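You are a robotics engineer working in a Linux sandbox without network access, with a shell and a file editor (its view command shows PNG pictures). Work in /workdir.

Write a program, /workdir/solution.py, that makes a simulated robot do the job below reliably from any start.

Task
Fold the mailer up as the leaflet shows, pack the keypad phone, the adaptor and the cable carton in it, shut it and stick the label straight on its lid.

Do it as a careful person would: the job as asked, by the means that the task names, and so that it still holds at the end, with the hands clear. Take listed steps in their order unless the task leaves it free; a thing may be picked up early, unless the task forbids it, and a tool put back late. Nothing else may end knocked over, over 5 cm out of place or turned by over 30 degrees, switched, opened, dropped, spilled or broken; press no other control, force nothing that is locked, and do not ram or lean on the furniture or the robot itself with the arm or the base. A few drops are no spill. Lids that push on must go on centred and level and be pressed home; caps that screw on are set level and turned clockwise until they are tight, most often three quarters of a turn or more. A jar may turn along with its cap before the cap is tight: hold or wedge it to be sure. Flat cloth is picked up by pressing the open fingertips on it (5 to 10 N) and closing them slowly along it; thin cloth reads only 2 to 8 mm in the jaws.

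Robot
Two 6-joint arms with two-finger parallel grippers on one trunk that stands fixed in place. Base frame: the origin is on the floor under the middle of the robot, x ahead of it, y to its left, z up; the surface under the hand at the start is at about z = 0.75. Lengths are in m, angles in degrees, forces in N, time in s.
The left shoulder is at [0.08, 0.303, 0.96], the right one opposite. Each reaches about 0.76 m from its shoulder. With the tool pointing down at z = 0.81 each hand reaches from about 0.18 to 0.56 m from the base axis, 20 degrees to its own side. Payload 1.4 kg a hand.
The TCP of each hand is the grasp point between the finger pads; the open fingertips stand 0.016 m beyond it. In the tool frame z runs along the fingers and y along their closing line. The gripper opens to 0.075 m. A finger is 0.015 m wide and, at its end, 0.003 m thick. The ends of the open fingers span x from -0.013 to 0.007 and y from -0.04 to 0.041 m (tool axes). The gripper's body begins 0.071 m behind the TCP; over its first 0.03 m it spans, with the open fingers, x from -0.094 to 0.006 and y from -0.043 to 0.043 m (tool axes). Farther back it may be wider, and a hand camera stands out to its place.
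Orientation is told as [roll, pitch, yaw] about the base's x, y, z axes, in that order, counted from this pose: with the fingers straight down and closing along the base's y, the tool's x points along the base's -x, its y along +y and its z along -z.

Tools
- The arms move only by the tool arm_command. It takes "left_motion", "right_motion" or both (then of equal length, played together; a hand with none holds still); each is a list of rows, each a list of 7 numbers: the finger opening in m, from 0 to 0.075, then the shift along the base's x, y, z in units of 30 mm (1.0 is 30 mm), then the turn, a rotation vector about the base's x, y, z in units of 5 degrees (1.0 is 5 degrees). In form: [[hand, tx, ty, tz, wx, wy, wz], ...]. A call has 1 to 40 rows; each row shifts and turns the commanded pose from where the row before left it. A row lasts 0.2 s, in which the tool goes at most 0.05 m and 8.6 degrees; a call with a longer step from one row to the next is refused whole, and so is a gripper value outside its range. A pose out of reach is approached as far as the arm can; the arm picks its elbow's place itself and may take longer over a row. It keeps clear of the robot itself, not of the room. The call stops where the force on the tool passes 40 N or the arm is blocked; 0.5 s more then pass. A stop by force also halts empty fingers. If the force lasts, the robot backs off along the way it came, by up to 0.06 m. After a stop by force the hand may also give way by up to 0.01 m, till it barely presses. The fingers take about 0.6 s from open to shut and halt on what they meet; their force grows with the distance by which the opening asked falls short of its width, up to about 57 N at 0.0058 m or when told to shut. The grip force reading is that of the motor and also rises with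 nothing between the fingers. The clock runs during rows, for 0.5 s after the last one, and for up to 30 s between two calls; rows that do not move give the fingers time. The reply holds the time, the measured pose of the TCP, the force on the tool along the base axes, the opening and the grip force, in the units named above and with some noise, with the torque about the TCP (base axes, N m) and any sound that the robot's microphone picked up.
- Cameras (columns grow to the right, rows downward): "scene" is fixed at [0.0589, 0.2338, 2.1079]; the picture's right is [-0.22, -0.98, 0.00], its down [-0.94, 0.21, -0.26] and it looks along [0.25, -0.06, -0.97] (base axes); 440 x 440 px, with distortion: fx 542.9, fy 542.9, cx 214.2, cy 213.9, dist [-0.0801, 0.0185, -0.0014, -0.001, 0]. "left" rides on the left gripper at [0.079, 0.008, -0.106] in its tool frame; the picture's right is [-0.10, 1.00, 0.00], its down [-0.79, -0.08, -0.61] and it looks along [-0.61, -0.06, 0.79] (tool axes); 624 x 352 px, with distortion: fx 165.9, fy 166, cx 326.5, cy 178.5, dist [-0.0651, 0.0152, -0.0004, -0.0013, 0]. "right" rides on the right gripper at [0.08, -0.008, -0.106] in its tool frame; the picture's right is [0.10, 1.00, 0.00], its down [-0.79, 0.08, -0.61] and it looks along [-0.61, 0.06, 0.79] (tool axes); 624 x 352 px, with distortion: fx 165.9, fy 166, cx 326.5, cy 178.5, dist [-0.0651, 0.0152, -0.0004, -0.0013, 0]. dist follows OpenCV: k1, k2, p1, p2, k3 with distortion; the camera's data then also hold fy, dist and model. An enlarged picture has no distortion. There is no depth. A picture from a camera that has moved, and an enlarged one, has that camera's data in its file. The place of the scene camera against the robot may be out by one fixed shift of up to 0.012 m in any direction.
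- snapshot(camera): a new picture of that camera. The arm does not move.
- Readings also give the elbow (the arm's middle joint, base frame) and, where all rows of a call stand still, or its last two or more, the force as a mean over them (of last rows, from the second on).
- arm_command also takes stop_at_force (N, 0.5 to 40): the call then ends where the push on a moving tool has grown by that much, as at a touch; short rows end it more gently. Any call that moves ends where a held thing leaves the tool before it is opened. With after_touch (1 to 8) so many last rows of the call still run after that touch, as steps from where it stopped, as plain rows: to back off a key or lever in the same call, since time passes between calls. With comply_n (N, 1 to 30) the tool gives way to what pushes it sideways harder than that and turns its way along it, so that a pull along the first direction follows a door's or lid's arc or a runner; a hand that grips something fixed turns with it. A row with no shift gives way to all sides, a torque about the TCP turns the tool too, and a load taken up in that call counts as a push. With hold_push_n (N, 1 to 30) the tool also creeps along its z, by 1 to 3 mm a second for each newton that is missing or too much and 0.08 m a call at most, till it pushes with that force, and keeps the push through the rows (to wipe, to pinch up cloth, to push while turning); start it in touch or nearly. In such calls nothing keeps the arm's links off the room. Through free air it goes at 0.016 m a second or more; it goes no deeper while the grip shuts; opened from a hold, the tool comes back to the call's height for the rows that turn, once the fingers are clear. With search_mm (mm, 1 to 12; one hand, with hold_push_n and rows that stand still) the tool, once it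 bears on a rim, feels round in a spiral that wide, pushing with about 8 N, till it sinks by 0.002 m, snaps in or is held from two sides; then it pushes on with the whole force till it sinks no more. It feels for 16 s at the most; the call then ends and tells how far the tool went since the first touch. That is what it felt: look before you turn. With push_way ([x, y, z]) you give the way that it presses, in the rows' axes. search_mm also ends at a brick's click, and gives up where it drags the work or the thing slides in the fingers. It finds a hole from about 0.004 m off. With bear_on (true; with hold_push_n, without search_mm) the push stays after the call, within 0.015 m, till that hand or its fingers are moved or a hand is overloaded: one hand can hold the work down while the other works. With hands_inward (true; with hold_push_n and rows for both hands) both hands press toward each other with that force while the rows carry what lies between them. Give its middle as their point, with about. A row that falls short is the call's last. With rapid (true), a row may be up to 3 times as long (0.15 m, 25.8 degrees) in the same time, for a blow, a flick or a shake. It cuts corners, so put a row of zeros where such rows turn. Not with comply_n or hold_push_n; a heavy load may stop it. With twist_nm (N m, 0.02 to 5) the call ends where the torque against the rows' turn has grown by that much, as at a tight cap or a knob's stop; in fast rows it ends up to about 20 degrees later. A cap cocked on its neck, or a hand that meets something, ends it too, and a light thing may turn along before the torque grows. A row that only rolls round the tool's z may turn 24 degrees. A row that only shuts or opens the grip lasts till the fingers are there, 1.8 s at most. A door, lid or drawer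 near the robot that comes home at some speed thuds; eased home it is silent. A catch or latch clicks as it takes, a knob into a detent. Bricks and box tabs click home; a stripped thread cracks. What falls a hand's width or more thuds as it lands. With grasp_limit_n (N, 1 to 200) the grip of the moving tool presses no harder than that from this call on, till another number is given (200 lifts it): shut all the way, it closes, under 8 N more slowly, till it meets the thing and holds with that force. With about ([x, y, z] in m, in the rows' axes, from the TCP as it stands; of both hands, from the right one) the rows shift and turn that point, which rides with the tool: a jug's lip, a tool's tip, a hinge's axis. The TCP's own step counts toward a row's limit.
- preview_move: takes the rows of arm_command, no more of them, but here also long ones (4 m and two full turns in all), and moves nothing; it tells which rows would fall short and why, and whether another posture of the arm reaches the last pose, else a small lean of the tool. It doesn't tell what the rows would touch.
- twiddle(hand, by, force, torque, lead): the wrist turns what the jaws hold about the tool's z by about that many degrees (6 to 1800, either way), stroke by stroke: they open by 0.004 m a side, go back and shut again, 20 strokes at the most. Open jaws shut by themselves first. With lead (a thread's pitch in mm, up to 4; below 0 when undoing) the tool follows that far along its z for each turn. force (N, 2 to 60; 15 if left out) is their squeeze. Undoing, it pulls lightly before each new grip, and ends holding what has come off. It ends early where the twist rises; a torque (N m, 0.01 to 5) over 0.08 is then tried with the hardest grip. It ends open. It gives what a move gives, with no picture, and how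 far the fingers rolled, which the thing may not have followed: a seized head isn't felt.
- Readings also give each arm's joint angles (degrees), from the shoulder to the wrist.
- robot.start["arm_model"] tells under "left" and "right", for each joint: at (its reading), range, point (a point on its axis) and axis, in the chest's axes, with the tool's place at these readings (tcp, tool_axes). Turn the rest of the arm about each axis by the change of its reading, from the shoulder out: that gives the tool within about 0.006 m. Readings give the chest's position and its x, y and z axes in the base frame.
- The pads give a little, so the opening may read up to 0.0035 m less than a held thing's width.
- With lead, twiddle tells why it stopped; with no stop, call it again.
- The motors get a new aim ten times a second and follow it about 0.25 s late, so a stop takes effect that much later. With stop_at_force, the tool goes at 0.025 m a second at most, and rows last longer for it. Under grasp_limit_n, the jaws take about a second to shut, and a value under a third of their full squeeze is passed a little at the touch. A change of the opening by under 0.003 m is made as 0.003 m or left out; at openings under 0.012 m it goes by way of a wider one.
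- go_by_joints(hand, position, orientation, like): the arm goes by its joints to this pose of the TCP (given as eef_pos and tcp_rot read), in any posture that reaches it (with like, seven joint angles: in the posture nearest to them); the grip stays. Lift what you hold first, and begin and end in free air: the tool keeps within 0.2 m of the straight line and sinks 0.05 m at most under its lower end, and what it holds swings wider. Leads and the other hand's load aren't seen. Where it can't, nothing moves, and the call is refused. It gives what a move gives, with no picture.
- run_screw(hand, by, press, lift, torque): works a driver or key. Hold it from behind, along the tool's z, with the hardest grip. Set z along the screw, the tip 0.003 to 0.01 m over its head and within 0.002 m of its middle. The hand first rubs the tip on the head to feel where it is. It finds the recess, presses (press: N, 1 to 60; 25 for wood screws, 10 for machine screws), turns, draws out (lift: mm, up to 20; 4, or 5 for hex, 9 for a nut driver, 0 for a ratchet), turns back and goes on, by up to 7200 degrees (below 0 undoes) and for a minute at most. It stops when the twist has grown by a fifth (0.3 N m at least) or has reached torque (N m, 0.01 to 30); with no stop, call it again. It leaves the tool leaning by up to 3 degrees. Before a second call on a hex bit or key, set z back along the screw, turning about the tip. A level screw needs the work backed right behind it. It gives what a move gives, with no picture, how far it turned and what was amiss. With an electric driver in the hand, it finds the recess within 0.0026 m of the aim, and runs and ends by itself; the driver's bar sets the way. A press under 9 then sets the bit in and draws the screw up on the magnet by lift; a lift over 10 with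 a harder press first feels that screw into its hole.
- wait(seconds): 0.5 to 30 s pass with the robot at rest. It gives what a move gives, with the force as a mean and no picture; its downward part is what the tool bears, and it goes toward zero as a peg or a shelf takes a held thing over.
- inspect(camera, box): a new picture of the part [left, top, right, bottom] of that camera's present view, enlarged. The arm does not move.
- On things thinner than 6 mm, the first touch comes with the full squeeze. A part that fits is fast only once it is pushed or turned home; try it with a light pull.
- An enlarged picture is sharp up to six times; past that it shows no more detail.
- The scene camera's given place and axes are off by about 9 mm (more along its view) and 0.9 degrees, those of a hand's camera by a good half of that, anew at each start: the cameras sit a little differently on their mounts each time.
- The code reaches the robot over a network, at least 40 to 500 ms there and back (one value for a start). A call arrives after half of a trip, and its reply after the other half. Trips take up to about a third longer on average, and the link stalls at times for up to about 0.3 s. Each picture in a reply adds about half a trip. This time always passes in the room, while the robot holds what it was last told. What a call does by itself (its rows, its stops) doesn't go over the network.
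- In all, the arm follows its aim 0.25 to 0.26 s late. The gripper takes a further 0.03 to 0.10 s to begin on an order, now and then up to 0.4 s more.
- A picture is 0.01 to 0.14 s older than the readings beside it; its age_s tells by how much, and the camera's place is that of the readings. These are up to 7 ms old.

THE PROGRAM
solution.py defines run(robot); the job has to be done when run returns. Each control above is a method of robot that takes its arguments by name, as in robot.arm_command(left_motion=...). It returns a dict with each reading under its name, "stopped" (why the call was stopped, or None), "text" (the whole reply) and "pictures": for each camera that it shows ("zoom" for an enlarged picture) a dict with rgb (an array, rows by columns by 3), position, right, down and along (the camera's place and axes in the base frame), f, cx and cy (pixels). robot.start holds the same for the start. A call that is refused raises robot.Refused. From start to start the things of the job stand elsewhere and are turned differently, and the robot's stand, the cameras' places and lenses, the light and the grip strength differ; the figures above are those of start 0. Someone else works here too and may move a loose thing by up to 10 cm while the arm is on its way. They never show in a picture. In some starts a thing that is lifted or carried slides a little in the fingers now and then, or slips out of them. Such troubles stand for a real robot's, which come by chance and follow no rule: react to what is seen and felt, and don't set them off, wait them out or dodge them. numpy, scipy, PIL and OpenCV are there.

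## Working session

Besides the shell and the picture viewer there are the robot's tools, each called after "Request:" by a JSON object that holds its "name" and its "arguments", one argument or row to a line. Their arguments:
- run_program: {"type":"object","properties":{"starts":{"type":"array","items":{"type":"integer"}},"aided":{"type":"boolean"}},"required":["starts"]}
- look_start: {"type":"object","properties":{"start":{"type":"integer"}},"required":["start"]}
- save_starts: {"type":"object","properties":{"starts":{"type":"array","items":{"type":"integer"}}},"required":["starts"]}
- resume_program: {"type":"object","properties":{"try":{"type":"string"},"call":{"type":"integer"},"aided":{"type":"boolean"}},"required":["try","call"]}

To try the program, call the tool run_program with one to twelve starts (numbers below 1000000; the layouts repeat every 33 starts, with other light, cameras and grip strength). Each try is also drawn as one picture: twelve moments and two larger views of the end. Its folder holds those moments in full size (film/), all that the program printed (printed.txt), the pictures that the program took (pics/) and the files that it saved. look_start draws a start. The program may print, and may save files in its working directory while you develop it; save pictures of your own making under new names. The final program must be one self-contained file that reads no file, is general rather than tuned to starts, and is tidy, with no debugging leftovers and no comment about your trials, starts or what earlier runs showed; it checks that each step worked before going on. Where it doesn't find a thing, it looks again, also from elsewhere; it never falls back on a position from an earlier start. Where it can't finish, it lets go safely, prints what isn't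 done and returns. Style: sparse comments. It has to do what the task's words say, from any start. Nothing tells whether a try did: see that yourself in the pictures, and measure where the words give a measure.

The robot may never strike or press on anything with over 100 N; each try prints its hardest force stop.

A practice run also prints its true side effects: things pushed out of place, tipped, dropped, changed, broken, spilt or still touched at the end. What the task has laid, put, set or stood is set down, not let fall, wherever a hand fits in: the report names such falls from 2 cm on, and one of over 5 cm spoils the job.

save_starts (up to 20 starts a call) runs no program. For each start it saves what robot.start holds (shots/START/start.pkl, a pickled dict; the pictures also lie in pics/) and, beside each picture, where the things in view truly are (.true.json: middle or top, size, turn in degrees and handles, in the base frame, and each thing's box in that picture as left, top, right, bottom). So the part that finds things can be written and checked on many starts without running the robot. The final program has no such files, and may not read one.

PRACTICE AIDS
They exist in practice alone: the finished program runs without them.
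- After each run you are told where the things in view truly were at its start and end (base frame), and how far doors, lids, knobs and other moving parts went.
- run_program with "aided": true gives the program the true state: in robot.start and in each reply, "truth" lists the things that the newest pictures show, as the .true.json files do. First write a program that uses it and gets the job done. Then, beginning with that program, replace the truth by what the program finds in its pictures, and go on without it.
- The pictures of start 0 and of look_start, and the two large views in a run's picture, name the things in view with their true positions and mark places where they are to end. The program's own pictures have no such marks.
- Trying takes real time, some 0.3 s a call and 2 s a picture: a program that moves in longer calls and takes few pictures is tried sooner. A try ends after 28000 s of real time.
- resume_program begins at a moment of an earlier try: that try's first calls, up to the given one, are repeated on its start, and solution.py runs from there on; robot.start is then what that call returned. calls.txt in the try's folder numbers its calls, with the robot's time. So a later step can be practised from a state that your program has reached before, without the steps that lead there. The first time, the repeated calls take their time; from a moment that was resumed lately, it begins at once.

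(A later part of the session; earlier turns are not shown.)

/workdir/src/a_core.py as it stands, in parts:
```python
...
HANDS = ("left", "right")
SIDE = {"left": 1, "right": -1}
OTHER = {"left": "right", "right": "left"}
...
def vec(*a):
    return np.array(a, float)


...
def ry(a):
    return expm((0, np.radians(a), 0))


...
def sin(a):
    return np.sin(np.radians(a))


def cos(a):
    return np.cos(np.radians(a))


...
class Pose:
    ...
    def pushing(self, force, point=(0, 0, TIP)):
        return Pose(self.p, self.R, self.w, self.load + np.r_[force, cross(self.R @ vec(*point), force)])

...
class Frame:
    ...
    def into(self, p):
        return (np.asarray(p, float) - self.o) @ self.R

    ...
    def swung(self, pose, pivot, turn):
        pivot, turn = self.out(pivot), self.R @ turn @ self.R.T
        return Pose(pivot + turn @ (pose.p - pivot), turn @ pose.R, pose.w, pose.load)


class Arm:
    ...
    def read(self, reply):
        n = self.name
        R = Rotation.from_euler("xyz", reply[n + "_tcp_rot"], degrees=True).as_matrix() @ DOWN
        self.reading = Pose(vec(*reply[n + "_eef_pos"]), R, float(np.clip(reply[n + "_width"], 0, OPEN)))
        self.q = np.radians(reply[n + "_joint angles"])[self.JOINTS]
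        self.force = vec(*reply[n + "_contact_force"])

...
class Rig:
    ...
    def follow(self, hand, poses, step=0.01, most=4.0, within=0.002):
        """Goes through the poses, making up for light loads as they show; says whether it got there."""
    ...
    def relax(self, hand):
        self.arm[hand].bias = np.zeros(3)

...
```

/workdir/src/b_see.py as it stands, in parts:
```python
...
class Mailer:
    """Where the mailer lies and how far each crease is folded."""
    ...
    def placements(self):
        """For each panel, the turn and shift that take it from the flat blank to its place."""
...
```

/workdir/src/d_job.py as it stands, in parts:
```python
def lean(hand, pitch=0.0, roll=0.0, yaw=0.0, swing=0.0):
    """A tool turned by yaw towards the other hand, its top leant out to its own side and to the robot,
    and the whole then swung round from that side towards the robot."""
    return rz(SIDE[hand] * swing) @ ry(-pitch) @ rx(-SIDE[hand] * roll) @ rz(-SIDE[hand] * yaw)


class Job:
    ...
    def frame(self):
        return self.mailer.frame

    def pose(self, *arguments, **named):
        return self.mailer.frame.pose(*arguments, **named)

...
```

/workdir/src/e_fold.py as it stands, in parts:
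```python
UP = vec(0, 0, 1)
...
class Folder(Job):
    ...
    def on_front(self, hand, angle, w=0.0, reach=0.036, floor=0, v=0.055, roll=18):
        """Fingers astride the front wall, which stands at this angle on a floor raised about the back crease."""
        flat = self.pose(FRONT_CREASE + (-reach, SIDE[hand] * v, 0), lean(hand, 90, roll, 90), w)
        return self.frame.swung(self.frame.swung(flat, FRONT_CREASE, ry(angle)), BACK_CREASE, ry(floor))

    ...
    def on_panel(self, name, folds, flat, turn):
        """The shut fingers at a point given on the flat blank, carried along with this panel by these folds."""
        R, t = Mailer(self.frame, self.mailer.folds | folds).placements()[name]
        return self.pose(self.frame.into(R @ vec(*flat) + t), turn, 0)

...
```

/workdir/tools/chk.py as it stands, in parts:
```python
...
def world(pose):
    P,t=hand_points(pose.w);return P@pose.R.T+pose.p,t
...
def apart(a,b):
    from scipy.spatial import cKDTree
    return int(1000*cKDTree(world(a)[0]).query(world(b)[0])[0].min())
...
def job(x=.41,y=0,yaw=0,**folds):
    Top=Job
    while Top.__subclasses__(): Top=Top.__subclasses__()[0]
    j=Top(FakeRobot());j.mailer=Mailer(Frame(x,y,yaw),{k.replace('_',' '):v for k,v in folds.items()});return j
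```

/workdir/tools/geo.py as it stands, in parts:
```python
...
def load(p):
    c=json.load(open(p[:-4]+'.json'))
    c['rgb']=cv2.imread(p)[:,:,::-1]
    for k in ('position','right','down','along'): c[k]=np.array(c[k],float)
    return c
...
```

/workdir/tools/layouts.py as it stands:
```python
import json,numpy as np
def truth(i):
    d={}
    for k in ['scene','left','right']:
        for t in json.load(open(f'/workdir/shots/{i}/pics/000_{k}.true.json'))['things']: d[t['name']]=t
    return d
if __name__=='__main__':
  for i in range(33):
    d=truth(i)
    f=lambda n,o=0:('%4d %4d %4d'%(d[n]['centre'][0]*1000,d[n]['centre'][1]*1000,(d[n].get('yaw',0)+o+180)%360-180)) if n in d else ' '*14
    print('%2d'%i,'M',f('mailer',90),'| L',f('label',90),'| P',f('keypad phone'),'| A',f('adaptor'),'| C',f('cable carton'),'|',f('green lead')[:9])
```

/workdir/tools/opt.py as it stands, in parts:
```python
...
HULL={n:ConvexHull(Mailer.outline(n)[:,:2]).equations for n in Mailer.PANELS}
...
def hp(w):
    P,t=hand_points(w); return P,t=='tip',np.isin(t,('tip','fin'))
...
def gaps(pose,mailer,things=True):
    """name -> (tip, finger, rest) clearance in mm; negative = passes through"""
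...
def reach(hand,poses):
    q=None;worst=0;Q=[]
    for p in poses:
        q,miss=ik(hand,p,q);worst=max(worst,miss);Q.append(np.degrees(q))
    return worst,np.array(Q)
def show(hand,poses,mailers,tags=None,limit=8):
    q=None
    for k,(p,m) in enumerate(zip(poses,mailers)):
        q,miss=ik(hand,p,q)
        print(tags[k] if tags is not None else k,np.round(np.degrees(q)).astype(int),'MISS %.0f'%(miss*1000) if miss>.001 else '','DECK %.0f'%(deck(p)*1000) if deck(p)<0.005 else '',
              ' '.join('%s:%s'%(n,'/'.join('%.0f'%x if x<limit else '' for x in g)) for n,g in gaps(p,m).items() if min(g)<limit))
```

View /workdir/start0/pics/000_scene.png

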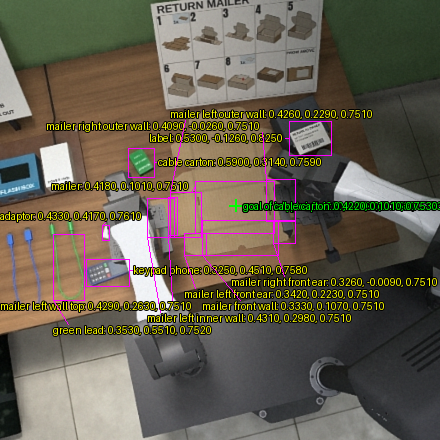

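```bash
cd /workdir; ls runs/062_start22/film runs/062_start22/pics; python3 tools/layouts.py; cat shots/22/pics/000_scene.true.json | python3 -c "
import json,sys
d=json.load(sys.stdin)
for k,v in d.items():
    if k!='things': print(k,v)
for t in d['things']: print(t)"
```

```text
runs/062_start22/film:
00_401s.png
01_401s.png
02_423s.png
03_423s.png
04_423s.png
05_446s.png
06_446s.png
07_471s.png
08_471s.png
09_471s.png
10_489s.png
11_489s.png

runs/062_start22/pics:
300_zoom.json
300_zoom.png
332_zoom.json
332_zoom.png
 0 M  418  101   -4 | L  530 -126    9 | P  325  451 -173 | A  433  417 -119 | C  590  314  108 |  353  551
 1 M  401  -30   -1 | L  472 -260   -7 | P  352  323   20 | A  521  245   39 | C  472  347  -30 |  353  451
 2 M  483  -68 -122 | L  469 -414   11 | P  381  135  111 | A  494  232  131 | C  721   96  -59 |          
 3 M  424  -12    0 | L  509 -290  -27 | P  419  319  101 | A  715  196 -148 | C  555  261  -12 |  403  401
 4 M  406 -109  106 | L  437 -281  -12 | P  240  252  155 | A  479  223   14 | C  356  300  -62 |  303  401
 5 M  326   66  -17 | L  403 -262   -4 | P  229  319   -3 | A  342  374    0 | C  524  248   -1 |          
 6 M  380   25   16 | L  520 -287   -7 | P  426  333  113 | A  656  244 -109 | C  539  268 -123 |          
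 7 M  422  122    4 | L  393 -222    5 | P  379  410 -145 | A  545  344  160 | C  557  441  120 |          
 8 M  446   42  -21 | L  545 -300  -26 | P  412  260  -65 | A  633  246  156 | C  726  126 -166 |          
 9 M  355    6  -17 | L  388 -309    7 | P  426  337 -146 | A  557  267 -132 | C  535  173  105 |          
10 M  433  -86  -29 | L  393 -408   -8 | P  331  172  -11 | A  514  205    3 | C  417  198   -5 |  403  351
11 M  465  104  -87 | L  390 -315    0 | P  408  281  -75 | A  623  292  116 | C  514  367   28 |          
12 M  413  -57   24 | L  416 -358   -8 | P  390  271   77 | A  556  208  147 | C  632  230   -3 |  403  401
13 M  361   28    4 | L  492 -286   21 | P  355  357  131 | A  561  262   79 | C  627  171  -80 |  353  451
14 M  368  135    5 | L  484 -156    7 | P  323  420  140 | A  550  330 -119 | C  453  349  -92 |  353  551
15 M  405  136  -25 | L  543 -134    5 | P  384  422   -8 | A  667  326   76 | C  484  441  -55 |          
16 M  442   10    4 | L  554 -224  -12 | P  434  315  -68 | A  695  184  -19 | C  554  240  -63 |  403  451
17 M  538   35 -180 | L  621 -251   -3 | P  413  391   21 | A  431  252  166 | C  592  378 -127 |  453  501
18 M  447  -67  -28 | L  453 -413   10 | P  410  228   28 | A  658   92 -123 | C  624  189   80 |  403  351
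19 M  472 -176   80 | L  479 -389   -5 | P  287  127  -12 | A  593  194   18 | C  402  261   30 |  353  351
20 M  461   42   -8 | L  602 -214   20 | P  453  373  -63 | A  601  234  -79 | C  655  341  -84 |  453  501
21 M  406  -85    5 | L  473 -350   -1 | P  426  214 -145 | A  548  128   93 | C  543  213  162 |  353  351
22 M  383   -5   -6 | L  544 -313  -16 | P  407  303  165 | A  557  204  -84 | C  680  129  166 |          
23 M  336  -52   -2 | L  433 -259  -12 | P  297  299  175 | A  487  351  -39 | C  589  182   52 |          
24 M  380   88  -11 | L  447 -204    4 | P  560  334   96 | A  666  331  162 | C  405  424  166 |          
25 M  360  -57    4 | L  451 -356    0 | P  534  164    2 | A  302  255  130 | C  413  299  108 |          
26 M  287   -6    3 | L  428 -308   18 | P  449  282  -29 | A  546  200  151 | C  654  294  137 |  303  451
27 M  356  -66   15 | L  368 -361    2 | P  287  312  -78 | A  402  307   34 | C  453  196  -79 |          
28 M  466   89  -10 | L  536 -263   32 | P  377  296  161 | A  508  393 -114 | C  630  278  123 |          
29 M  355   38   14 | L  448 -258   23 | P  309  375   64 | A  488  308   -2 | C  636  315  -92 |          
30 M  390    9  -12 | L  522 -275  -22 | P  403  298   41 | A  518  315  -96 | C  575  164  -20 |  403  401
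31 M  327    4   -5 | L  410 -224    4 | P  343  395  -69 | A  455  396   20 | C  515  300  102 |          
32 M  434   85   11 | L  558 -219   39 | P  374  376  110 | A  508  472 -110 | C  573  357   13 |  403  551
time_s 0.0
{'name': 'mailer', 'centre': [0.383, -0.005, 0.751], 'size': [0.191, 0.108, 0.003], 'yaw': -96.0, 'tilt': 0, 'foot_top_z': [0.75, 0.753], 'box': [212, 222, 280, 285]}
{'name': 'keypad phone', 'centre': [0.407, 0.303, 0.758], 'size': [0.047, 0.108, 0.017], 'yaw': 165.0, 'tilt': 0, 'foot_top_z': [0.75, 0.767], 'box': [136, 345, 184, 392]}
{'name': 'mailer inside', 'top': [0.387, -0.005, 0.753], 'size': [0.147, 0.081], 'yaw': -96.0}
{'name': 'adaptor', 'centre': [0.557, 0.204, 0.761], 'size': [0.038, 0.072, 0.023], 'yaw': -84.0, 'tilt': 0, 'foot_top_z': [0.75, 0.773], 'box': [116, 286, 148, 310]}
{'name': 'cable carton', 'centre': [0.68, 0.129, 0.759], 'size': [0.042, 0.064, 0.018], 'yaw': 166.0, 'tilt': 0, 'foot_top_z': [0.75, 0.768], 'box': [94, 229, 126, 259]}
{'name': 'label', 'centre': [0.544, -0.313, 0.825], 'size': [0.09, 0.064, 0.0], 'yaw': -106.0, 'tilt': 0, 'foot_top_z': [0.825, 0.826], 'box': [228, 109, 270, 144]}
{'name': 'mailer right front ear', 'centre': [0.287, -0.111, 0.751], 'handles': [[0.289, -0.129, 0.751]], 'moves': 'turns', 'axis': [-0.99, 0.11, 0.0], 'pivot': [0.287, -0.087, 0.751], 'now': -0.0, 'shut_open': [90.0, 0.0], 'box': [280, 235, 305, 263]}
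{'name': 'mailer right outer wall', 'centre': [0.369, -0.132, 0.751], 'moves': 'turns', 'axis': [-0.99, 0.11, 0.0], 'pivot': [0.373, -0.1, 0.751], 'now': -0.0, 'shut_open': [90.0, 0.0], 'box': [245, 211, 294, 248]}
{'name': 'mailer right wall top', 'centre': [0.365, -0.166, 0.751], 'moves': 'turns', 'axis': [-0.99, 0.11, 0.0], 'pivot': [0.366, -0.163, 0.751], 'now': 0.0, 'shut_open': [90.0, 0.0], 'box': [276, 216, 294, 228]}
{'name': 'mailer front wall', 'centre': [0.299, 0.005, 0.751], 'moves': 'turns', 'axis': [0.11, 0.99, 0.0], 'pivot': [0.33, 0.001, 0.751], 'now': -0.0, 'shut_open': [90.0, 0.0], 'box': [249, 248, 299, 311]}
{'name': 'mailer right inner wall', 'centre': [0.361, -0.2, 0.751], 'handles': [[0.359, -0.223, 0.751]], 'moves': 'turns', 'axis': [-0.99, 0.11, 0.0], 'pivot': [0.365, -0.169, 0.751], 'now': 0.0, 'shut_open': [90.0, 0.0], 'box': [289, 204, 307, 226]}
{'name': 'mailer right back ear', 'centre': [0.454, -0.13, 0.751], 'handles': [[0.448, -0.147, 0.751]], 'moves': 'turns', 'axis': [-0.99, 0.11, 0.0], 'pivot': [0.459, -0.106, 0.751], 'now': 0.0, 'shut_open': [90.0, 0.0], 'box': [226, 198, 246, 222]}
{'name': 'mailer back wall', 'centre': [0.468, -0.014, 0.751], 'moves': 'turns', 'axis': [-0.11, -0.99, 0.0], 'pivot': [0.437, -0.011, 0.751], 'now': -0.0, 'shut_open': [90.0, 0.0], 'box': [192, 209, 244, 261]}
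{'name': 'mailer left front ear', 'centre': [0.313, 0.12, 0.751], 'handles': [[0.319, 0.138, 0.751]], 'moves': 'turns', 'axis': [0.99, -0.11, 0.0], 'pivot': [0.308, 0.097, 0.751], 'now': -0.0, 'shut_open': [90.0, 0.0]}
{'name': 'mailer left wall top', 'centre': [0.401, 0.157, 0.751], 'moves': 'turns', 'axis': [0.99, -0.11, 0.0], 'pivot': [0.401, 0.153, 0.751], 'now': 0.0, 'shut_open': [90.0, 0.0], 'box': [180, 301, 188, 309]}
{'name': 'mailer left inner wall', 'centre': [0.405, 0.191, 0.751], 'handles': [[0.408, 0.214, 0.751]], 'moves': 'turns', 'axis': [0.99, -0.11, 0.0], 'pivot': [0.402, 0.16, 0.751], 'now': 0.0, 'shut_open': [90.0, 0.0], 'box': [164, 303, 202, 345]}
```

View /workdir/runs/062_start22/pics/332_zoom.png

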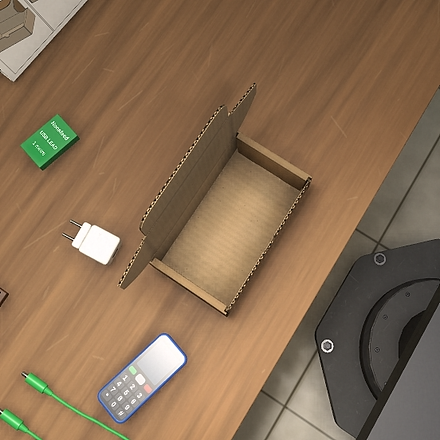

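View /workdir/runs/062_start22/film.png

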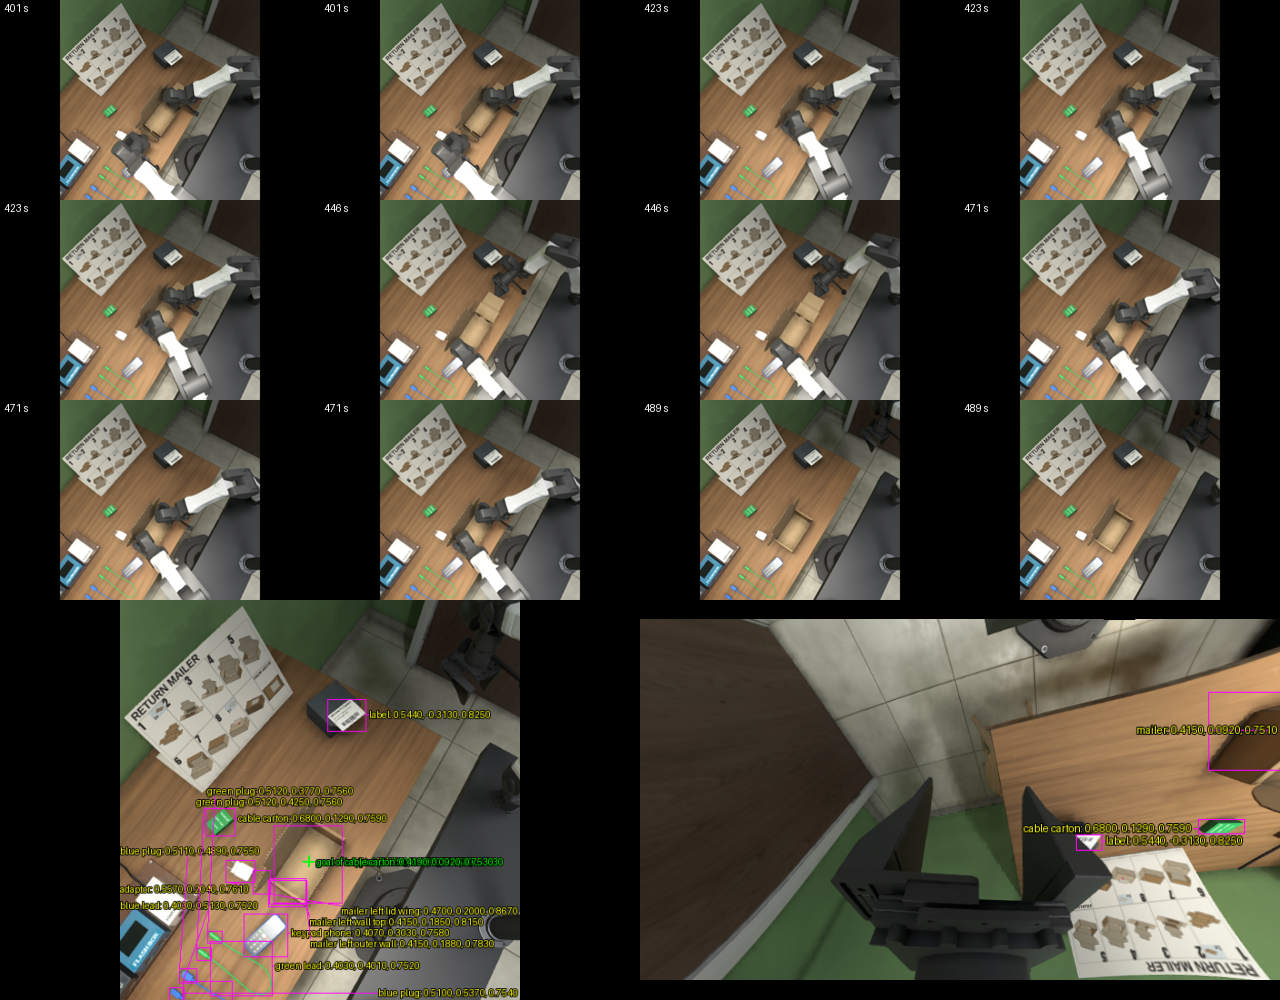

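```bash
cd /workdir
cat > src/f_shut.py <<'E'


class Shutter(Folder):
    def hold_front(self, hand):
        def at(z, w):
            return self.on_front(hand, 90, w, z, v=0.062, roll=28)

        self.rig.move(0.04, 7.5, **{hand: at(0.13, 0.026)})
        self.rig.follow(hand, [at(0.076, 0.026)], 0.02, 0)
        self.rig.move(0.012, **{hand: at(0.042, 0.026)})
        self.rig.move(0.012, rest=3, **{hand: at(0.042, 0)})
        self.rig.move(0.012, **{hand: at(0.042, 0).pushing(-12 * UP)})

    def on_lid_side(self, hand, u, v, inward, w, roll=90, point=0.0):
        """A hand that comes from the side, its fingers closing across the upright lid; u and v are those of the flat blank."""
        R, t = self.mailer.placements()["lid"]
        p = self.frame.into(R @ vec(u, SIDE[hand] * v, Mailer.CARD / 2 + inward + point * w / 2) + t)
        return self.pose(p, ry(90 - self.mailer.folds["back"] - self.mailer.folds["lid"]) @ lean(hand, 0, roll, 90), w)

    def on_tuck(self, fold, w=0.0, v=0.058):
        R, t = self.mailer.placements()["lid"]
        crease = self.frame.into(R @ vec(0.2215, 0, Mailer.CARD / 2) + t)
        return self.frame.swung(self.on_lid_side("left", 0.243, v, 0, w), crease, ry(-fold))

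    def fold_tuck(self):
        move = self.rig.move
        move(0.04, 7.5, left=self.on_tuck(0, 0.04, 0.13))
        self.rig.follow("left", [self.on_tuck(0, 0.04, 0.095)], 0.02, 0)
        move(0.015, left=self.on_tuck(0, 0.04))
        move(0.015, rest=3, left=self.on_tuck(0))
        self.rig.follow("left", [self.on_tuck(a) for a in (22, 45, 68, 90, 112, 135)], within=0.005)
        self.rig.relax("left")
        move(0.015, left=[self.on_tuck(a) for a in (112, 90, 68)])
        move(0.015, rest=1, left=self.on_tuck(68, 0.025))
        move(0.03, left=self.on_tuck(68, 0.025, 0.15))
        self.mailer.folds["tuck"] = 66

    def on_wing(self, hand, fold, w=0.06, reach=0.04, behind=0.004):
        """The front fingertip on the back of the wing."""
        v, inward = 0.0845 + reach * cos(fold) + behind * sin(fold), reach * sin(fold) - behind * cos(fold)
        return self.on_lid_side(hand, 0.17, v, inward, w, 78, -1)

    def fold_wing(self, hand):
        move = self.rig.move
        move(0.04, 7.5, **{hand: self.on_wing(hand, 0, reach=0.08, behind=0.02)})
        move(0.02, **{hand: self.on_wing(hand, 0, behind=0.018)})
        self.rig.follow(hand, [self.on_wing(hand, a) for a in (25, 50, 75, 100, 125, 142)], within=0.005)
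        self.rig.relax(hand)
        move(0.012, rest=3, **{hand: [self.on_lid_side(hand, 0.17, 0.05, 0.002, w, 78) for w in (0.035, 0)]})
        move(0.015, **{hand: [self.on_wing(hand, a) for a in (140, 115, 90, 70)] + [self.on_wing(hand, 70, behind=0.05)]})
        self.mailer.folds[f"{hand} wing"] = 92

    def on_corner(self, slope, tuck, reach=0.037, slack=0.0, w=None, push=0.0):
        """Fingertips on the tuck and on the lid, which slopes up by so much from its crease."""
        R, t = self.mailer.placements()["back"]
        hinge = self.frame.into(R @ vec(0.117, 0, Mailer.CARD / 2) + t)
        down_lid, down_tuck = (ry(a)[:, 0] for a in (slope, slope + 180 - tuck))
        pitch = max(0, 55 - slope)
        top, across = ry(slope)[:, 2], ry(90 - pitch)[:, 2]
        front = hinge - 0.1045 * down_lid + reach * down_tuck - 0.0015 * ry(slope + 180 - tuck)[:, 2] + (0, 0.02, 0)
        gap = ((hinge - front) @ top + 0.0015) / (across @ top)
        w = gap + slack if w is None else w
        p = front + (gap + slack - w / 2) * across if w > gap + slack else front + w / 2 * across
        return self.pose(p, lean("left", pitch, 0, 90), w, push=push * down_lid)
E
cat > /tmp/t.py <<'E'
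exec(open('/workdir/tools/opt.py').read())
TRAY={'front':89,'back':87}
for h in HANDS: TRAY|={f'{h} outer':90,f'{h} top':81,f'{h} inner':99,f'{h} front ear':90,f'{h} back ear':90}
for y in (0.0,0.1):
    j=job(.41,y); j.mailer.folds|=TRAY
    M=lambda **k: Mailer(j.frame,j.mailer.folds|{a.replace('_',' '):b for a,b in k.items()})
    print('== y',y)
    A=(0,45,90,135)
    show('left',[j.on_tuck(0,.04,.13),j.on_tuck(0,.04)]+[j.on_tuck(a,.003) for a in A],[M(),M()]+[M(tuck=a) for a in A],['pre','in',*A])
    hold={h:j.on_front(h,90,.003,.042,v=.062,roll=28) for h in HANDS}
    print([apart(hold['right'],j.on_tuck(a)) for a in A])
    for h in HANDS:
        show(h,[j.on_front(h,90,.026,.13,v=.062,roll=28),j.on_front(h,90,.026,.042,v=.062,roll=28)],[M(tuck=66,left_wing=92,right_wing=92)]*2,['hold']*2)
        A=(0,50,100,142)
        P=[j.on_wing(h,a) for a in A]+[j.on_lid_side(h,.17,.05,.002,.006,78)]
        show(h,P,[M(tuck=66,**{h+'_wing':a}) for a in A+(178,)],A+(178,))
        print([apart(hold[OTHER[h]],p) for p in P])
    C=((93,66),(85,90),(72,105),(55,112),(40,115),(26,115))
    P=[j.on_corner(*c) for c in C]; print([round(p.w*1000) for p in P])
    show('left',P,[M(tuck=t,lid=93-s,left_wing=92,right_wing=92) for s,t in C],C)
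E
python3 /tmp/t.py
```

```text
== y 0.0
pre [  -2   54   68   86    4 -116] MISS 34  
in [  8  37 115 -62   8   3]   
0 [  8  37 115 -62   8   3]   tuck:-7/-9/
45 [  9  33 128 -72   9 -42]   tuck:-7/-9/
90 [ 10  41 133 -84  10 -87]   tuck:-7/-9/
135 [   9   53  127  -86    9 -116] MISS 75  lid:6/2/ tuck:-7/-9/ lwing:/-9/-5
[104, 94, 86, 88]
hold [ 33  16 106  42  67 -54]   
hold [ 33  25 116  23  67 -54]   ltop:/7/ linner:/6/
0 [  1  50  80  49  12 -86]   lwing:-1/-3/
50 [  2  41  95  35  12 -78]   lwing:-0/3/
100 [  7  36 106  10  14 -59]   lwing:1/8/
142 [ 10  38 105  -2  15 -48]   lwing:2/6/
178 [ 11  38 107  -5  16 -45]   lid:-6/-12/ tuck:/1/ lwing:-8/-12/
[158, 136, 103, 84, 94]
hold [ 33  16 106  42  67 -54]   
hold [ 33  25 116  23  67 -54]   rtop:/7/ rinner:/6/
0 [  1  50  80  49  12 -86]   FEEDER://-29 rwing:-1/-3/
50 [  2  41  95  35  12 -78]   FEEDER://-27 rwing:-0/3/
100 [  7  36 106  10  14 -59]   FEEDER://0 rwing:1/8/
142 [ 10  38 105  -2  15 -48]   FEEDER://7 rwing:2/6/
178 [ 11  38 107  -5  16 -45]   lid:-6/-12/ tuck:/1/ rwing:-8/-12/
[158, 136, 103, 84, 94]
[35, 39, 40, 44, 44, 44]
(93, 66) [ 39  68  34  86  90 -51] MISS 127  tuck:-1/5/
(85, 90) [ 40  63  34  86  90 -50] MISS 68  lid:0/6/ tuck:0/5/
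(72, 105) [ 42  55  39  86  90 -48]   lid:0/3/ tuck:-9/-20/
(55, 112) [ 43  50  54  76  90 -47]   lid:-0/4/ tuck:-0/4/
(40, 115) [ 48  37  83  50 101 -43]   lid:0/5/ tuck:0/4/
(26, 115) [ 53  32 100  29 113 -41]   lid:0/5/ tuck:0/4/
== y 0.1
pre [ -16   91   34   86    8 -116] MISS 225  
in [  -6   71   34   86    4 -116] MISS 137  
0 [  -6   71   34   86    4 -116] MISS 137  tuck:-7/-9/
45 [  -6   53   77   86    4 -116] MISS 190  tuck:-7/-9/
90 [  -6   44   96   86    4 -116] MISS 378  tuck:-7/-9/
135 [  -7   35  109   86    4 -116] MISS 555  lid:6/2/ tuck:-7/-9/ lwing:/-9/-5
[104, 94, 86, 88]
hold [ 17   9 115  48  63 -71]   
hold [ 17  19 125  27  63 -71]   ltop:/7/ linner:/6/
0 [ -12   70   44   86   16 -116] MISS 71  lwing:-1/-3/
50 [ -11   58   68   86   16 -116] MISS 31  lwing:-0/3/
100 [  -7   50   81   81   14 -116] MISS 16  lwing:1/8/
142 [  -3   48   83   67   13 -106]   lwing:2/6/
178 [  -3   46   86   62   12 -102]   lid:-6/-12/ tuck:/1/ lwing:-8/-12/
[158, 136, 103, 84, 94]
hold [ 45  28  89  42  70 -42]   
hold [ 45  36  99  25  70 -42]   rtop:/7/ rinner:/6/
0 [ 13  45  96  -6  17 -40]   FEEDER://-29 rwing:-1/-3/
50 [ 16  40 106 -17  19 -34]   FEEDER://-27 rwing:-0/3/
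100 [ 20  39 109 -26  23 -27]   FEEDER://0 rwing:1/8/
142 [ 23  43 103 -26  25 -24]   FEEDER://7 rwing:2/6/
178 [ 24  43 104 -28  26 -23]   lid:-6/-12/ tuck:/1/ rwing:-8/-12/
[158, 136, 103, 84, 94]
[35, 39, 40, 44, 44, 44]
(93, 66) [ 29  46  47  86  90 -61] MISS 9  tuck:-1/5/
(85, 90) [ 30  40  61  79  90 -60]   lid:0/6/ tuck:0/5/
(72, 105) [ 32  36  73  71  90 -58]   lid:0/3/ tuck:-9/-20/
(55, 112) [ 33  34  82  64  90 -57]   lid:-0/4/ tuck:-0/4/
(40, 115) [ 38  23 105  40  99 -53]   lid:0/5/ tuck:0/4/
(26, 115) [ 43  17 123  18 109 -51]   lid:0/5/ tuck:0/4/
```

```bash
cd /workdir; cat > /tmp/t.py <<'E'
exec(open('/workdir/tools/opt.py').read())
TRAY={'front':89,'back':87}
for h in HANDS: TRAY|={f'{h} outer':90,f'{h} top':81,f'{h} inner':99,f'{h} front ear':90,f'{h} back ear':90}
def on_tuck(j,hand,fold,w,roll,yaw,v=.058):
    R, t = j.mailer.placements()["lid"]
    crease = j.frame.into(R @ vec(0.2215, 0, Mailer.CARD / 2) + t)
    p = j.frame.into(R @ vec(.238, SIDE[hand] * v, Mailer.CARD / 2) + t)
    return j.frame.swung(j.pose(p, ry(3)@lean(hand,0,roll,yaw), w), crease, ry(-fold))
A=(0,30,60,90,110,130)
for x in (.38,.41):
  for hand in HANDS:
    for roll,yaw in ((80,90),(70,90),(60,90),(45,-90),(30,-90)):
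      out=''
      for y in (-.05,0,.05,.1,.15):
        j=job(x,y); j.mailer.folds|=TRAY
        P=[on_tuck(j,hand,a,.003,roll,yaw) for a in A]
        w,Q=reach(hand,P[2::-1]+P)
        out+=' | %3.0f J5 %3.0f..%3.0f J6>%2.0f J7 %4.0f..%4.0f'%(w*1000,Q[:,3].min(),Q[:,3].max(),Q[:,4].min(),Q[:,5].min(),Q[:,5].max())
      print(x,hand[0],roll,yaw,out)
j=job(.41,.05); j.mailer.folds|=TRAY
M=lambda **k: Mailer(j.frame,j.mailer.folds|{a.replace('_',' '):b for a,b in k.items()})
for roll,yaw in ((80,90),(70,90),(45,-90)):
    P=[on_tuck(j,'right',a,.003,roll,yaw) for a in A]
    show('right',P,[M(tuck=a) for a in A],A); print([apart(p,j.on_front('left',90,.003,.042,v=.062,roll=28)) for p in P])
E
python3 /tmp/t.py
```

```text
0.38 l 80 90  | 164 J5 -86..-18 J6>19 J7 -116.. -27 | 217 J5 -86.. -0 J6>14 J7 -111.. -42 | 319 J5 -86.. 37 J6>10 J7 -100.. -73 | 490 J5 -86.. 82 J6> 4 J7 -116.. -63 | 566 J5  86.. 86 J6> 4 J7 -116..-116
0.38 l 70 90  | 348 J5 -86.. 11 J6>27 J7 -112.. -43 | 398 J5 -86.. 25 J6>23 J7 -108.. -56 | 447 J5 -86.. 45 J6>20 J7 -100.. -75 | 553 J5 -86.. 68 J6>17 J7  -97.. -82 | 571 J5 -86.. 86 J6> 6 J7 -116.. -51
0.38 l 60 90  | 459 J5 -86.. 30 J6>36 J7 -111.. -50 | 502 J5 -86.. 39 J6>33 J7  -98.. -53 | 539 J5 -86.. 51 J6> 4 J7 -116.. -74 | 499 J5 -86.. 65 J6> 4 J7 -107.. -88 | 466 J5 -86.. 80 J6> 4 J7 -107.. -81
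0.38 l 45 -90  | 399 J5 -86.. 42 J6>47 J7   74.. 116 | 414 J5 -86.. 48 J6>46 J7   79.. 107 | 438 J5 -86.. 55 J6>45 J7   85..  97 | 477 J5 -86.. 64 J6>41 J7   86..  93 | 563 J5 -86.. 72 J6>31 J7   74.. 104
0.38 l 30 -90  | 509 J5 -86.. 57 J6>61 J7   71.. 116 | 630 J5 -86.. 60 J6>60 J7 -116.. 109 | 626 J5 -86.. 63 J6>60 J7 -116.. 101 | 389 J5 -86.. 86 J6> 4 J7 -116..  92 | 368 J5 -86.. 72 J6> 4 J7    6..  93
0.38 r 80 90  | 318 J5 -86.. 36 J6>10 J7 -100.. -73 | 217 J5 -86.. -0 J6>14 J7 -111.. -42 | 163 J5 -86..-18 J6>19 J7 -116.. -27 | 126 J5 -86..-26 J6>25 J7 -116.. -19 |  86 J5 -86..-28 J6>31 J7 -116.. -14
0.38 r 70 90  | 447 J5 -86.. 45 J6>20 J7 -100.. -75 | 398 J5 -86.. 25 J6>23 J7 -108.. -56 | 347 J5 -86.. 11 J6>27 J7 -112.. -43 | 237 J5 -86..  3 J6>31 J7 -115.. -34 | 161 J5 -86.. -1 J6>36 J7 -116.. -27
0.38 r 60 90  | 508 J5 -86.. 51 J6> 4 J7  -98.. -74 | 564 J5 -86.. 39 J6>33 J7  -98.. -61 | 459 J5 -86.. 30 J6>36 J7 -111.. -50 | 416 J5 -86.. 24 J6>39 J7 -114.. -42 | 249 J5 -86.. 21 J6>42 J7 -116.. -36
0.38 r 45 -90  | 438 J5 -86.. 55 J6>45 J7   85..  97 | 414 J5 -86.. 48 J6>46 J7   79.. 107 | 399 J5 -86.. 42 J6>47 J7   74.. 116 | 351 J5 -86.. 37 J6>49 J7   70.. 116 | 271 J5 -86.. 35 J6>51 J7   67.. 116
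0.38 r 30 -90  | 626 J5 -86.. 63 J6>60 J7 -116.. 101 | 630 J5 -86.. 60 J6>60 J7 -116.. 109 | 509 J5 -86.. 57 J6>61 J7   71.. 116 | 474 J5 -86.. 57 J6>63 J7   68.. 116 | 458 J5 -86.. 58 J6>64 J7   64.. 116
0.41 l 80 90  | 121 J5 -86..-12 J6>18 J7 -115.. -29 | 168 J5 -86..  6 J6>13 J7 -110.. -45 | 253 J5 -86.. 41 J6>10 J7  -99.. -74 | 505 J5 -86.. 85 J6> 5 J7 -116.. -60 | 381 J5 -86.. 86 J6> 4 J7 -116..   6
0.41 l 70 90  | 250 J5 -86.. 17 J6>26 J7 -111.. -45 | 340 J5 -86.. 31 J6>22 J7 -107.. -58 | 411 J5 -86.. 50 J6>20 J7  -99.. -76 | 475 J5 -86.. 72 J6>17 J7  -96.. -85 | 576 J5 -86.. 86 J6> 8 J7 -116.. -52
0.41 l 60 90  | 425 J5 -86.. 35 J6>35 J7 -110.. -52 | 461 J5 -86.. 44 J6>32 J7 -106.. -63 | 517 J5 -86.. 56 J6>30 J7 -100.. -75 | 523 J5 -86.. 69 J6> 4 J7 -101.. -88 | 465 J5 -86.. 83 J6> 4 J7 -105.. -83
0.41 l 45 -90  | 339 J5 -86.. 47 J6>47 J7   75.. 114 | 386 J5 -86.. 52 J6>45 J7   80.. 106 | 414 J5 -86.. 59 J6>45 J7   86..  96 | 438 J5 -86.. 67 J6>42 J7   86..  93 | 478 J5 -86.. 76 J6>32 J7   75.. 102
0.41 l 30 -90  | 476 J5 -86.. 63 J6>61 J7   73.. 114 | 505 J5 -86.. 64 J6>60 J7   77.. 107 | 570 J5 -86.. 67 J6>60 J7   85.. 100 | 405 J5 -86.. 71 J6> 4 J7   25..  92 | 410 J5 -86.. 76 J6> 4 J7   20..  93
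0.41 r 80 90  | 252 J5 -86.. 41 J6>10 J7  -99.. -74 | 167 J5 -86..  6 J6>13 J7 -110.. -44 | 120 J5 -86..-12 J6>18 J7 -115.. -29 |  89 J5 -86..-21 J6>24 J7 -116.. -21 |  56 J5 -86..-23 J6>29 J7 -116.. -16
0.41 r 70 90  | 411 J5 -86.. 50 J6>20 J7  -99.. -76 | 339 J5 -86.. 31 J6>22 J7 -107.. -58 | 249 J5 -86.. 17 J6>26 J7 -111.. -45 | 177 J5 -86..  9 J6>30 J7 -114.. -36 | 118 J5 -86..  4 J6>34 J7 -116.. -29
0.41 r 60 90  | 516 J5 -86.. 56 J6>30 J7 -100.. -75 | 460 J5 -86.. 44 J6>32 J7 -106.. -63 | 425 J5 -86.. 35 J6>35 J7 -110.. -52 | 300 J5 -86.. 30 J6>38 J7 -113.. -44 | 185 J5 -86.. 27 J6>41 J7 -115.. -38
0.41 r 45 -90  | 413 J5 -86.. 59 J6>45 J7   85..  96 | 385 J5 -86.. 52 J6>45 J7   80.. 106 | 339 J5 -86.. 47 J6>47 J7   75.. 114 | 278 J5 -86.. 43 J6>48 J7   72.. 116 | 211 J5 -86.. 41 J6>50 J7   69.. 116
0.41 r 30 -90  | 569 J5 -86.. 67 J6>60 J7   85.. 100 | 505 J5 -86.. 64 J6>60 J7   77.. 107 | 476 J5 -86.. 63 J6>61 J7   73.. 114 | 459 J5 -86.. 63 J6>62 J7   69.. 116 | 390 J5 -86.. 65 J6>63 J7   66.. 116
0 [ 16  32 104 -13  18 -29]   tuck:-7/-9/
30 [ 18  26 120 -34  24 -48]   tuck:-7/-9/
60 [ 20  28 132 -59  29 -67]   tuck:-7/-9/
90 [ 21  40 135 -84  30 -88]   tuck:-7/-9/
110 [  20   49  133  -86   30 -102] MISS 63  lid:7/8/ tuck:-7/-9/ rwing://5
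130 [  19   59  129  -86   28 -115] MISS 120  FEEDER://4 lid:4/3/ tuck:-7/-9/ rwing:/-2/-5
[103, 97, 90, 88, 88, 88]
0 [ 18  32  93  17  26 -45]   tuck:-7/-10/
30 [ 21  20 118 -16  35 -56]   tuck:-7/-10/
60 [ 24  21 135 -50  42 -71]   tuck:-7/-10/
90 [ 25  37 141 -86  45 -88] MISS 5  tuck:-7/-10/
110 [  25   51  141  -86   44 -100] MISS 124  lid:7// tuck:-7/-10/
130 [  23   62  144  -86   41 -111] MISS 249  FEEDER://4 lid:4/5/ tuck:-7/-10/ rfear://4 router:/8/0 rtop:/7/2 rinner://7 rwing:/7/-2
[104, 96, 90, 86, 86, 87]
0 [ 18  37  82  47  47 114]   tuck:-7/-11/
30 [ 20  22 112   5  56 112]   tuck:-7/-11/
60 [ 23  21 133 -39  65 103]   tuck:-7/-11/
90 [ 24  38 140 -85  69  91]   tuck:-7/-11/
110 [ 24  51 141 -86  68  83] MISS 152  tuck:-7/-11/ rwing:/4/
130 [ 22  59 157 -86  64  75] MISS 339  FEEDER://1 front://-5 lid:5/4/ tuck:-7/-11/ rfear://3 router://6 rtop://1 rinner://-1 rwing:/-1/5
[102, 94, 88, 82, 84, 86]
```

```bash
cd /workdir; cat > /tmp/t.py <<'E'
exec(open('/workdir/tools/opt.py').read())
TRAY={'front':89,'back':87}
for h in HANDS: TRAY|={f'{h} outer':90,f'{h} top':81,f'{h} inner':99,f'{h} front ear':90,f'{h} back ear':90}
def on_tuck(j,hand,fold,yaw,w=.022,roll=70,v=.068,r=.026,behind=0,swing=0):
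    R, t = Mailer(j.frame,j.mailer.folds|{'tuck':fold}).placements()["tuck"]
    p = j.frame.into(R @ vec(.2215+r, SIDE[hand] * v, Mailer.CARD / 2-behind) + t)
    return j.pose(p, lean(hand,0,roll,yaw,swing), w,(0,0,.004))
j=job(.41,.05); j.mailer.folds|=TRAY
M=lambda **k: Mailer(j.frame,j.mailer.folds|{a.replace('_',' '):b for a,b in k.items()})
def both(p,m):
    P,_,_=hp(round(p.w,3)); W=P@p.R.T+p.p; R,t=m.placements()['tuck']; Q=(W-t)@R
    e=(Q[:,:2]@HULL['tuck'][:,:2].T+HULL['tuck'][:,2]); ins=(e.max(1)<0)
    z=Q[:,2]-.0015; out=[]
    for s in (1,-1):
        k=ins&(P[:,1]*s>0)
        if not k.any(): return None
        sg=np.sign(z[k].mean()); i=np.argmin(z[k]*sg); out.append((sg,(z[k][i]*sg-.0015)*1e3,(Q[k][i,0]-.2215)*1e3))
    return sorted(out)
for a in (0,30,60,90,110,125):
    for off in (90,75,60,50,40,30):
        p=on_tuck(j,'right',a,a-off); b=both(p,M(tuck=a))
        print(a,off,b and ' '.join('%+d gap %.1f at %.0f'%x for x in b), b and 'sum %.1f'%(b[0][1]+b[1][1]))
for x in (.38,.41):
  for hand in HANDS:
      out=''
      for y in (-.05,0,.05,.1,.15):
        j=job(x,y); j.mailer.folds|=TRAY
        P=[on_tuck(j,hand,a,a-50) for a in (0,30,60,90,110,135)]
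        w,Q=reach(hand,P[2::-1]+P)
        out+=' | %3.0f J5 %3.0f..%3.0f J6>%2.0f J7 %4.0f..%4.0f'%(w*1000,Q[:,3].min(),Q[:,3].max(),Q[:,4].min(),Q[:,5].min(),Q[:,5].max())
      print(x,hand[0],out)
E
python3 /tmp/t.py
```

```text
0 90 -1 gap 9.0 at 36 +1 gap 8.6 at 8 sum 17.6
0 75 -1 gap 6.9 at 39 +1 gap 3.0 at 7 sum 9.9
0 60 -1 gap 4.3 at 40 +1 gap -2.9 at 6 sum 1.4
0 50 -1 gap 2.3 at 41 +1 gap -6.8 at 7 sum -4.5
0 40 -1 gap 0.2 at 42 +1 gap -10.5 at 8 sum -10.3
0 30 -1 gap -2.0 at 42 +1 gap -13.9 at 10 sum -16.0
30 90 -1 gap 7.0 at 28 +1 gap 7.2 at 8 sum 14.2
30 75 -1 gap 4.9 at 31 +1 gap 1.7 at 6 sum 6.6
30 60 -1 gap 2.3 at 33 +1 gap -4.2 at 6 sum -1.9
30 50 -1 gap 0.3 at 34 +1 gap -8.0 at 6 sum -7.7
30 40 -1 gap -1.9 at 34 +1 gap -11.6 at 7 sum -13.5
30 30 -1 gap -4.0 at 34 +1 gap -18.9 at 9 sum -22.9
60 90 -1 gap 5.1 at 30 +1 gap 6.3 at 7 sum 11.4
60 75 -1 gap 3.0 at 32 +1 gap 0.9 at 5 sum 4.0
60 60 -1 gap 0.5 at 34 +1 gap -7.9 at 2 sum -7.4
60 50 -1 gap -1.5 at 35 +1 gap -12.1 at 3 sum -13.5
60 40 -1 gap -3.5 at 36 +1 gap -20.0 at 3 sum -23.5
60 30 -1 gap -5.6 at 36 +1 gap -23.9 at 6 sum -29.5
90 90 -1 gap 4.4 at 32 +1 gap 4.9 at 2 sum 9.3
90 75 -1 gap 2.5 at 35 +1 gap -1.3 at 1 sum 1.2
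90 60 -1 gap -0.0 at 37 +1 gap -7.6 at 1 sum -7.7
90 50 -1 gap -1.9 at 38 +1 gap -11.7 at 2 sum -13.7
90 40 -1 gap -3.9 at 38 +1 gap -19.8 at 1 sum -23.7
90 30 -1 gap -16.6 at 16 -1 gap -6.0 at 38 sum -22.5
110 90 -1 gap 4.8 at 34 +1 gap 5.5 at 1 sum 10.3
110 75 -1 gap 2.9 at 36 +1 gap -1.1 at 2 sum 1.7
110 60 -1 gap 0.4 at 38 +1 gap -6.8 at 2 sum -6.5
110 50 -1 gap -1.5 at 39 +1 gap -11.2 at 1 sum -12.7
110 40 -1 gap -3.5 at 40 +1 gap -19.2 at 0 sum -22.7
110 30 -1 gap -16.6 at 17 -1 gap -5.5 at 40 sum -22.2
125 90 -1 gap 5.4 at 35 +1 gap 5.1 at 3 sum 10.5
125 75 -1 gap 3.5 at 37 +1 gap -0.4 at 1 sum 3.1
125 60 -1 gap 1.0 at 39 +1 gap -6.5 at 2 sum -5.4
125 50 -1 gap -0.9 at 40 +1 gap -10.7 at 1 sum -11.6
125 40 -1 gap -2.9 at 40 +1 gap -18.1 at 0 sum -21.0
125 30 -1 gap -16.4 at 18 -1 gap -5.0 at 40 sum -21.4
0.38 l  |   0 J5  -2..  8 J6>25 J7  -38..  88 |   0 J5  11.. 23 J6>22 J7  -50..  73 |   0 J5  31.. 44 J6>20 J7  -69..  54 |   0 J5  55.. 66 J6>20 J7  -91..  34 |   0 J5  76.. 85 J6>22 J7 -112..  18
0.38 r  |   0 J5  31.. 44 J6>20 J7  -69..  54 |   0 J5  11.. 23 J6>22 J7  -50..  73 |   0 J5  -2..  8 J6>25 J7  -38..  88 |   0 J5 -10.. -2 J6>29 J7  -29..  99 |   0 J5 -13.. -6 J6>33 J7  -23.. 106
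0.41 l  |   0 J5   3.. 14 J6>24 J7  -40..  86 |   0 J5  16.. 29 J6>21 J7  -52..  72 |   0 J5  35.. 49 J6>20 J7  -70..  54 |   0 J5  58.. 70 J6>20 J7  -90..  35 |  20 J5  79.. 86 J6>22 J7 -110..  19
0.41 r  |   0 J5  35.. 49 J6>20 J7  -70..  54 |   0 J5  16.. 29 J6>21 J7  -52..  72 |   0 J5   3.. 14 J6>24 J7  -40..  86 |   0 J5  -4..  5 J6>28 J7  -31..  97 |   0 J5  -8.. -0 J6>32 J7  -25.. 104
```

```bash
cd /workdir; cat > /tmp/t.py <<'E'
exec(open('/workdir/tools/opt.py').read())
TRAY={'front':89,'back':87,'tuck':66}
for h in HANDS: TRAY|={f'{h} outer':90,f'{h} top':81,f'{h} inner':99,f'{h} front ear':90,f'{h} back ear':90}
def on_wing(j,hand,fold,turn,u=.162,reach=.04,behind=.004):
    return j.on_panel(f'{hand} wing',{f'{hand} wing':fold},(u,SIDE[hand]*(.0845+reach),-behind),turn)
J=[job(.41,y) for y in (0,.15)]
for j in J: j.mailer.folds|=TRAY
j=J[0]
hold=j.on_front('left',90,.003,.042,v=.062,roll=28)
for fold in (-15,30,90,140,172):
    res=[]
    m=Mailer(j.frame,j.mailer.folds|{'right wing':fold})
    for roll in (45,55,65,75):
      for swing in (0,15,30,45,60):
        for yaw in (-90,-60,-30,0,30,60,90):
            p=on_wing(j,'right',fold,lean('right',0,roll,yaw,swing)); g=gaps(p,m); g.pop('FEEDER'); g.pop('THINGS')
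            P=world(p)[0]; Q=j.frame.into(P); feeder=(Q[Q[:,1]<-.13][:,2].min()-.077)*1e3
            w=g.pop('rwing'); s=min(min(min(x) for x in g.values())+3*(fold>150),w[1]+8,w[2],feeder+3)
            if s>5: res.append((round(min(s,14)),roll,swing,yaw))
    ok=[]
    for s,roll,swing,yaw in sorted(res)[::-1][:24]:
        if all(reach(h,[on_wing(k,h,fold,lean(h,0,roll,yaw,swing))])[0]<.001 for k in J for h in HANDS) and apart(hold,on_wing(j,'right',fold,lean('right',0,roll,yaw,swing)))>20: ok.append((s,roll,swing,yaw))
    print(fold,ok)
E
python3 /tmp/t.py
```

```text
-15 [(7, 75, 60, 0), (6, 65, 60, 0), (5, 75, 45, 0)]
30 [(10, 55, 0, 60), (9, 55, 0, -30), (9, 45, 0, 60), (8, 75, 15, 0), (8, 55, 0, 30), (8, 55, 0, 0), (8, 45, 0, -30), (7, 65, 15, 0), (7, 55, 15, 60), (7, 55, 15, 0), (7, 45, 0, 30), (7, 45, 0, 0), (7, 45, 0, -60), (6, 75, 30, 0), (6, 65, 30, 0), (6, 65, 15, 30), (6, 55, 15, 30), (6, 55, 15, -30), (6, 45, 15, 60), (6, 45, 15, 30)]
90 [(14, 75, 30, 0), (14, 75, 15, 0), (14, 65, 30, 30), (14, 65, 15, 30), (14, 65, 15, 0), (14, 65, 0, 30), (14, 65, 0, 0), (14, 55, 15, 30), (14, 55, 15, 0), (14, 55, 0, 0), (14, 45, 0, 0), (13, 65, 30, 0), (13, 55, 45, 60), (13, 55, 30, 30), (13, 55, 0, 30), (13, 45, 15, 0), (13, 45, 15, -60), (13, 45, 0, -30), (12, 75, 45, 0), (12, 55, 30, 60), (12, 55, 30, 0), (12, 55, 15, 60)]
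140 [(14, 75, 60, 60), (14, 75, 60, 30), (14, 75, 45, 30), (14, 65, 60, 30), (14, 65, 60, 0), (14, 65, 45, 30), (14, 65, 45, 0), (14, 55, 60, 30), (14, 55, 60, 0), (14, 55, 45, 0), (13, 75, 60, 0), (13, 75, 45, 0), (13, 75, 30, 0), (13, 65, 30, 0), (12, 65, 30, 30), (12, 55, 45, 30), (12, 55, 30, 0)]
172 [(10, 75, 60, 30), (9, 75, 60, 0), (9, 75, 45, 0), (9, 65, 60, 0), (8, 75, 45, 30), (8, 65, 60, 30), (7, 65, 45, 30), (7, 65, 45, 0)]
```

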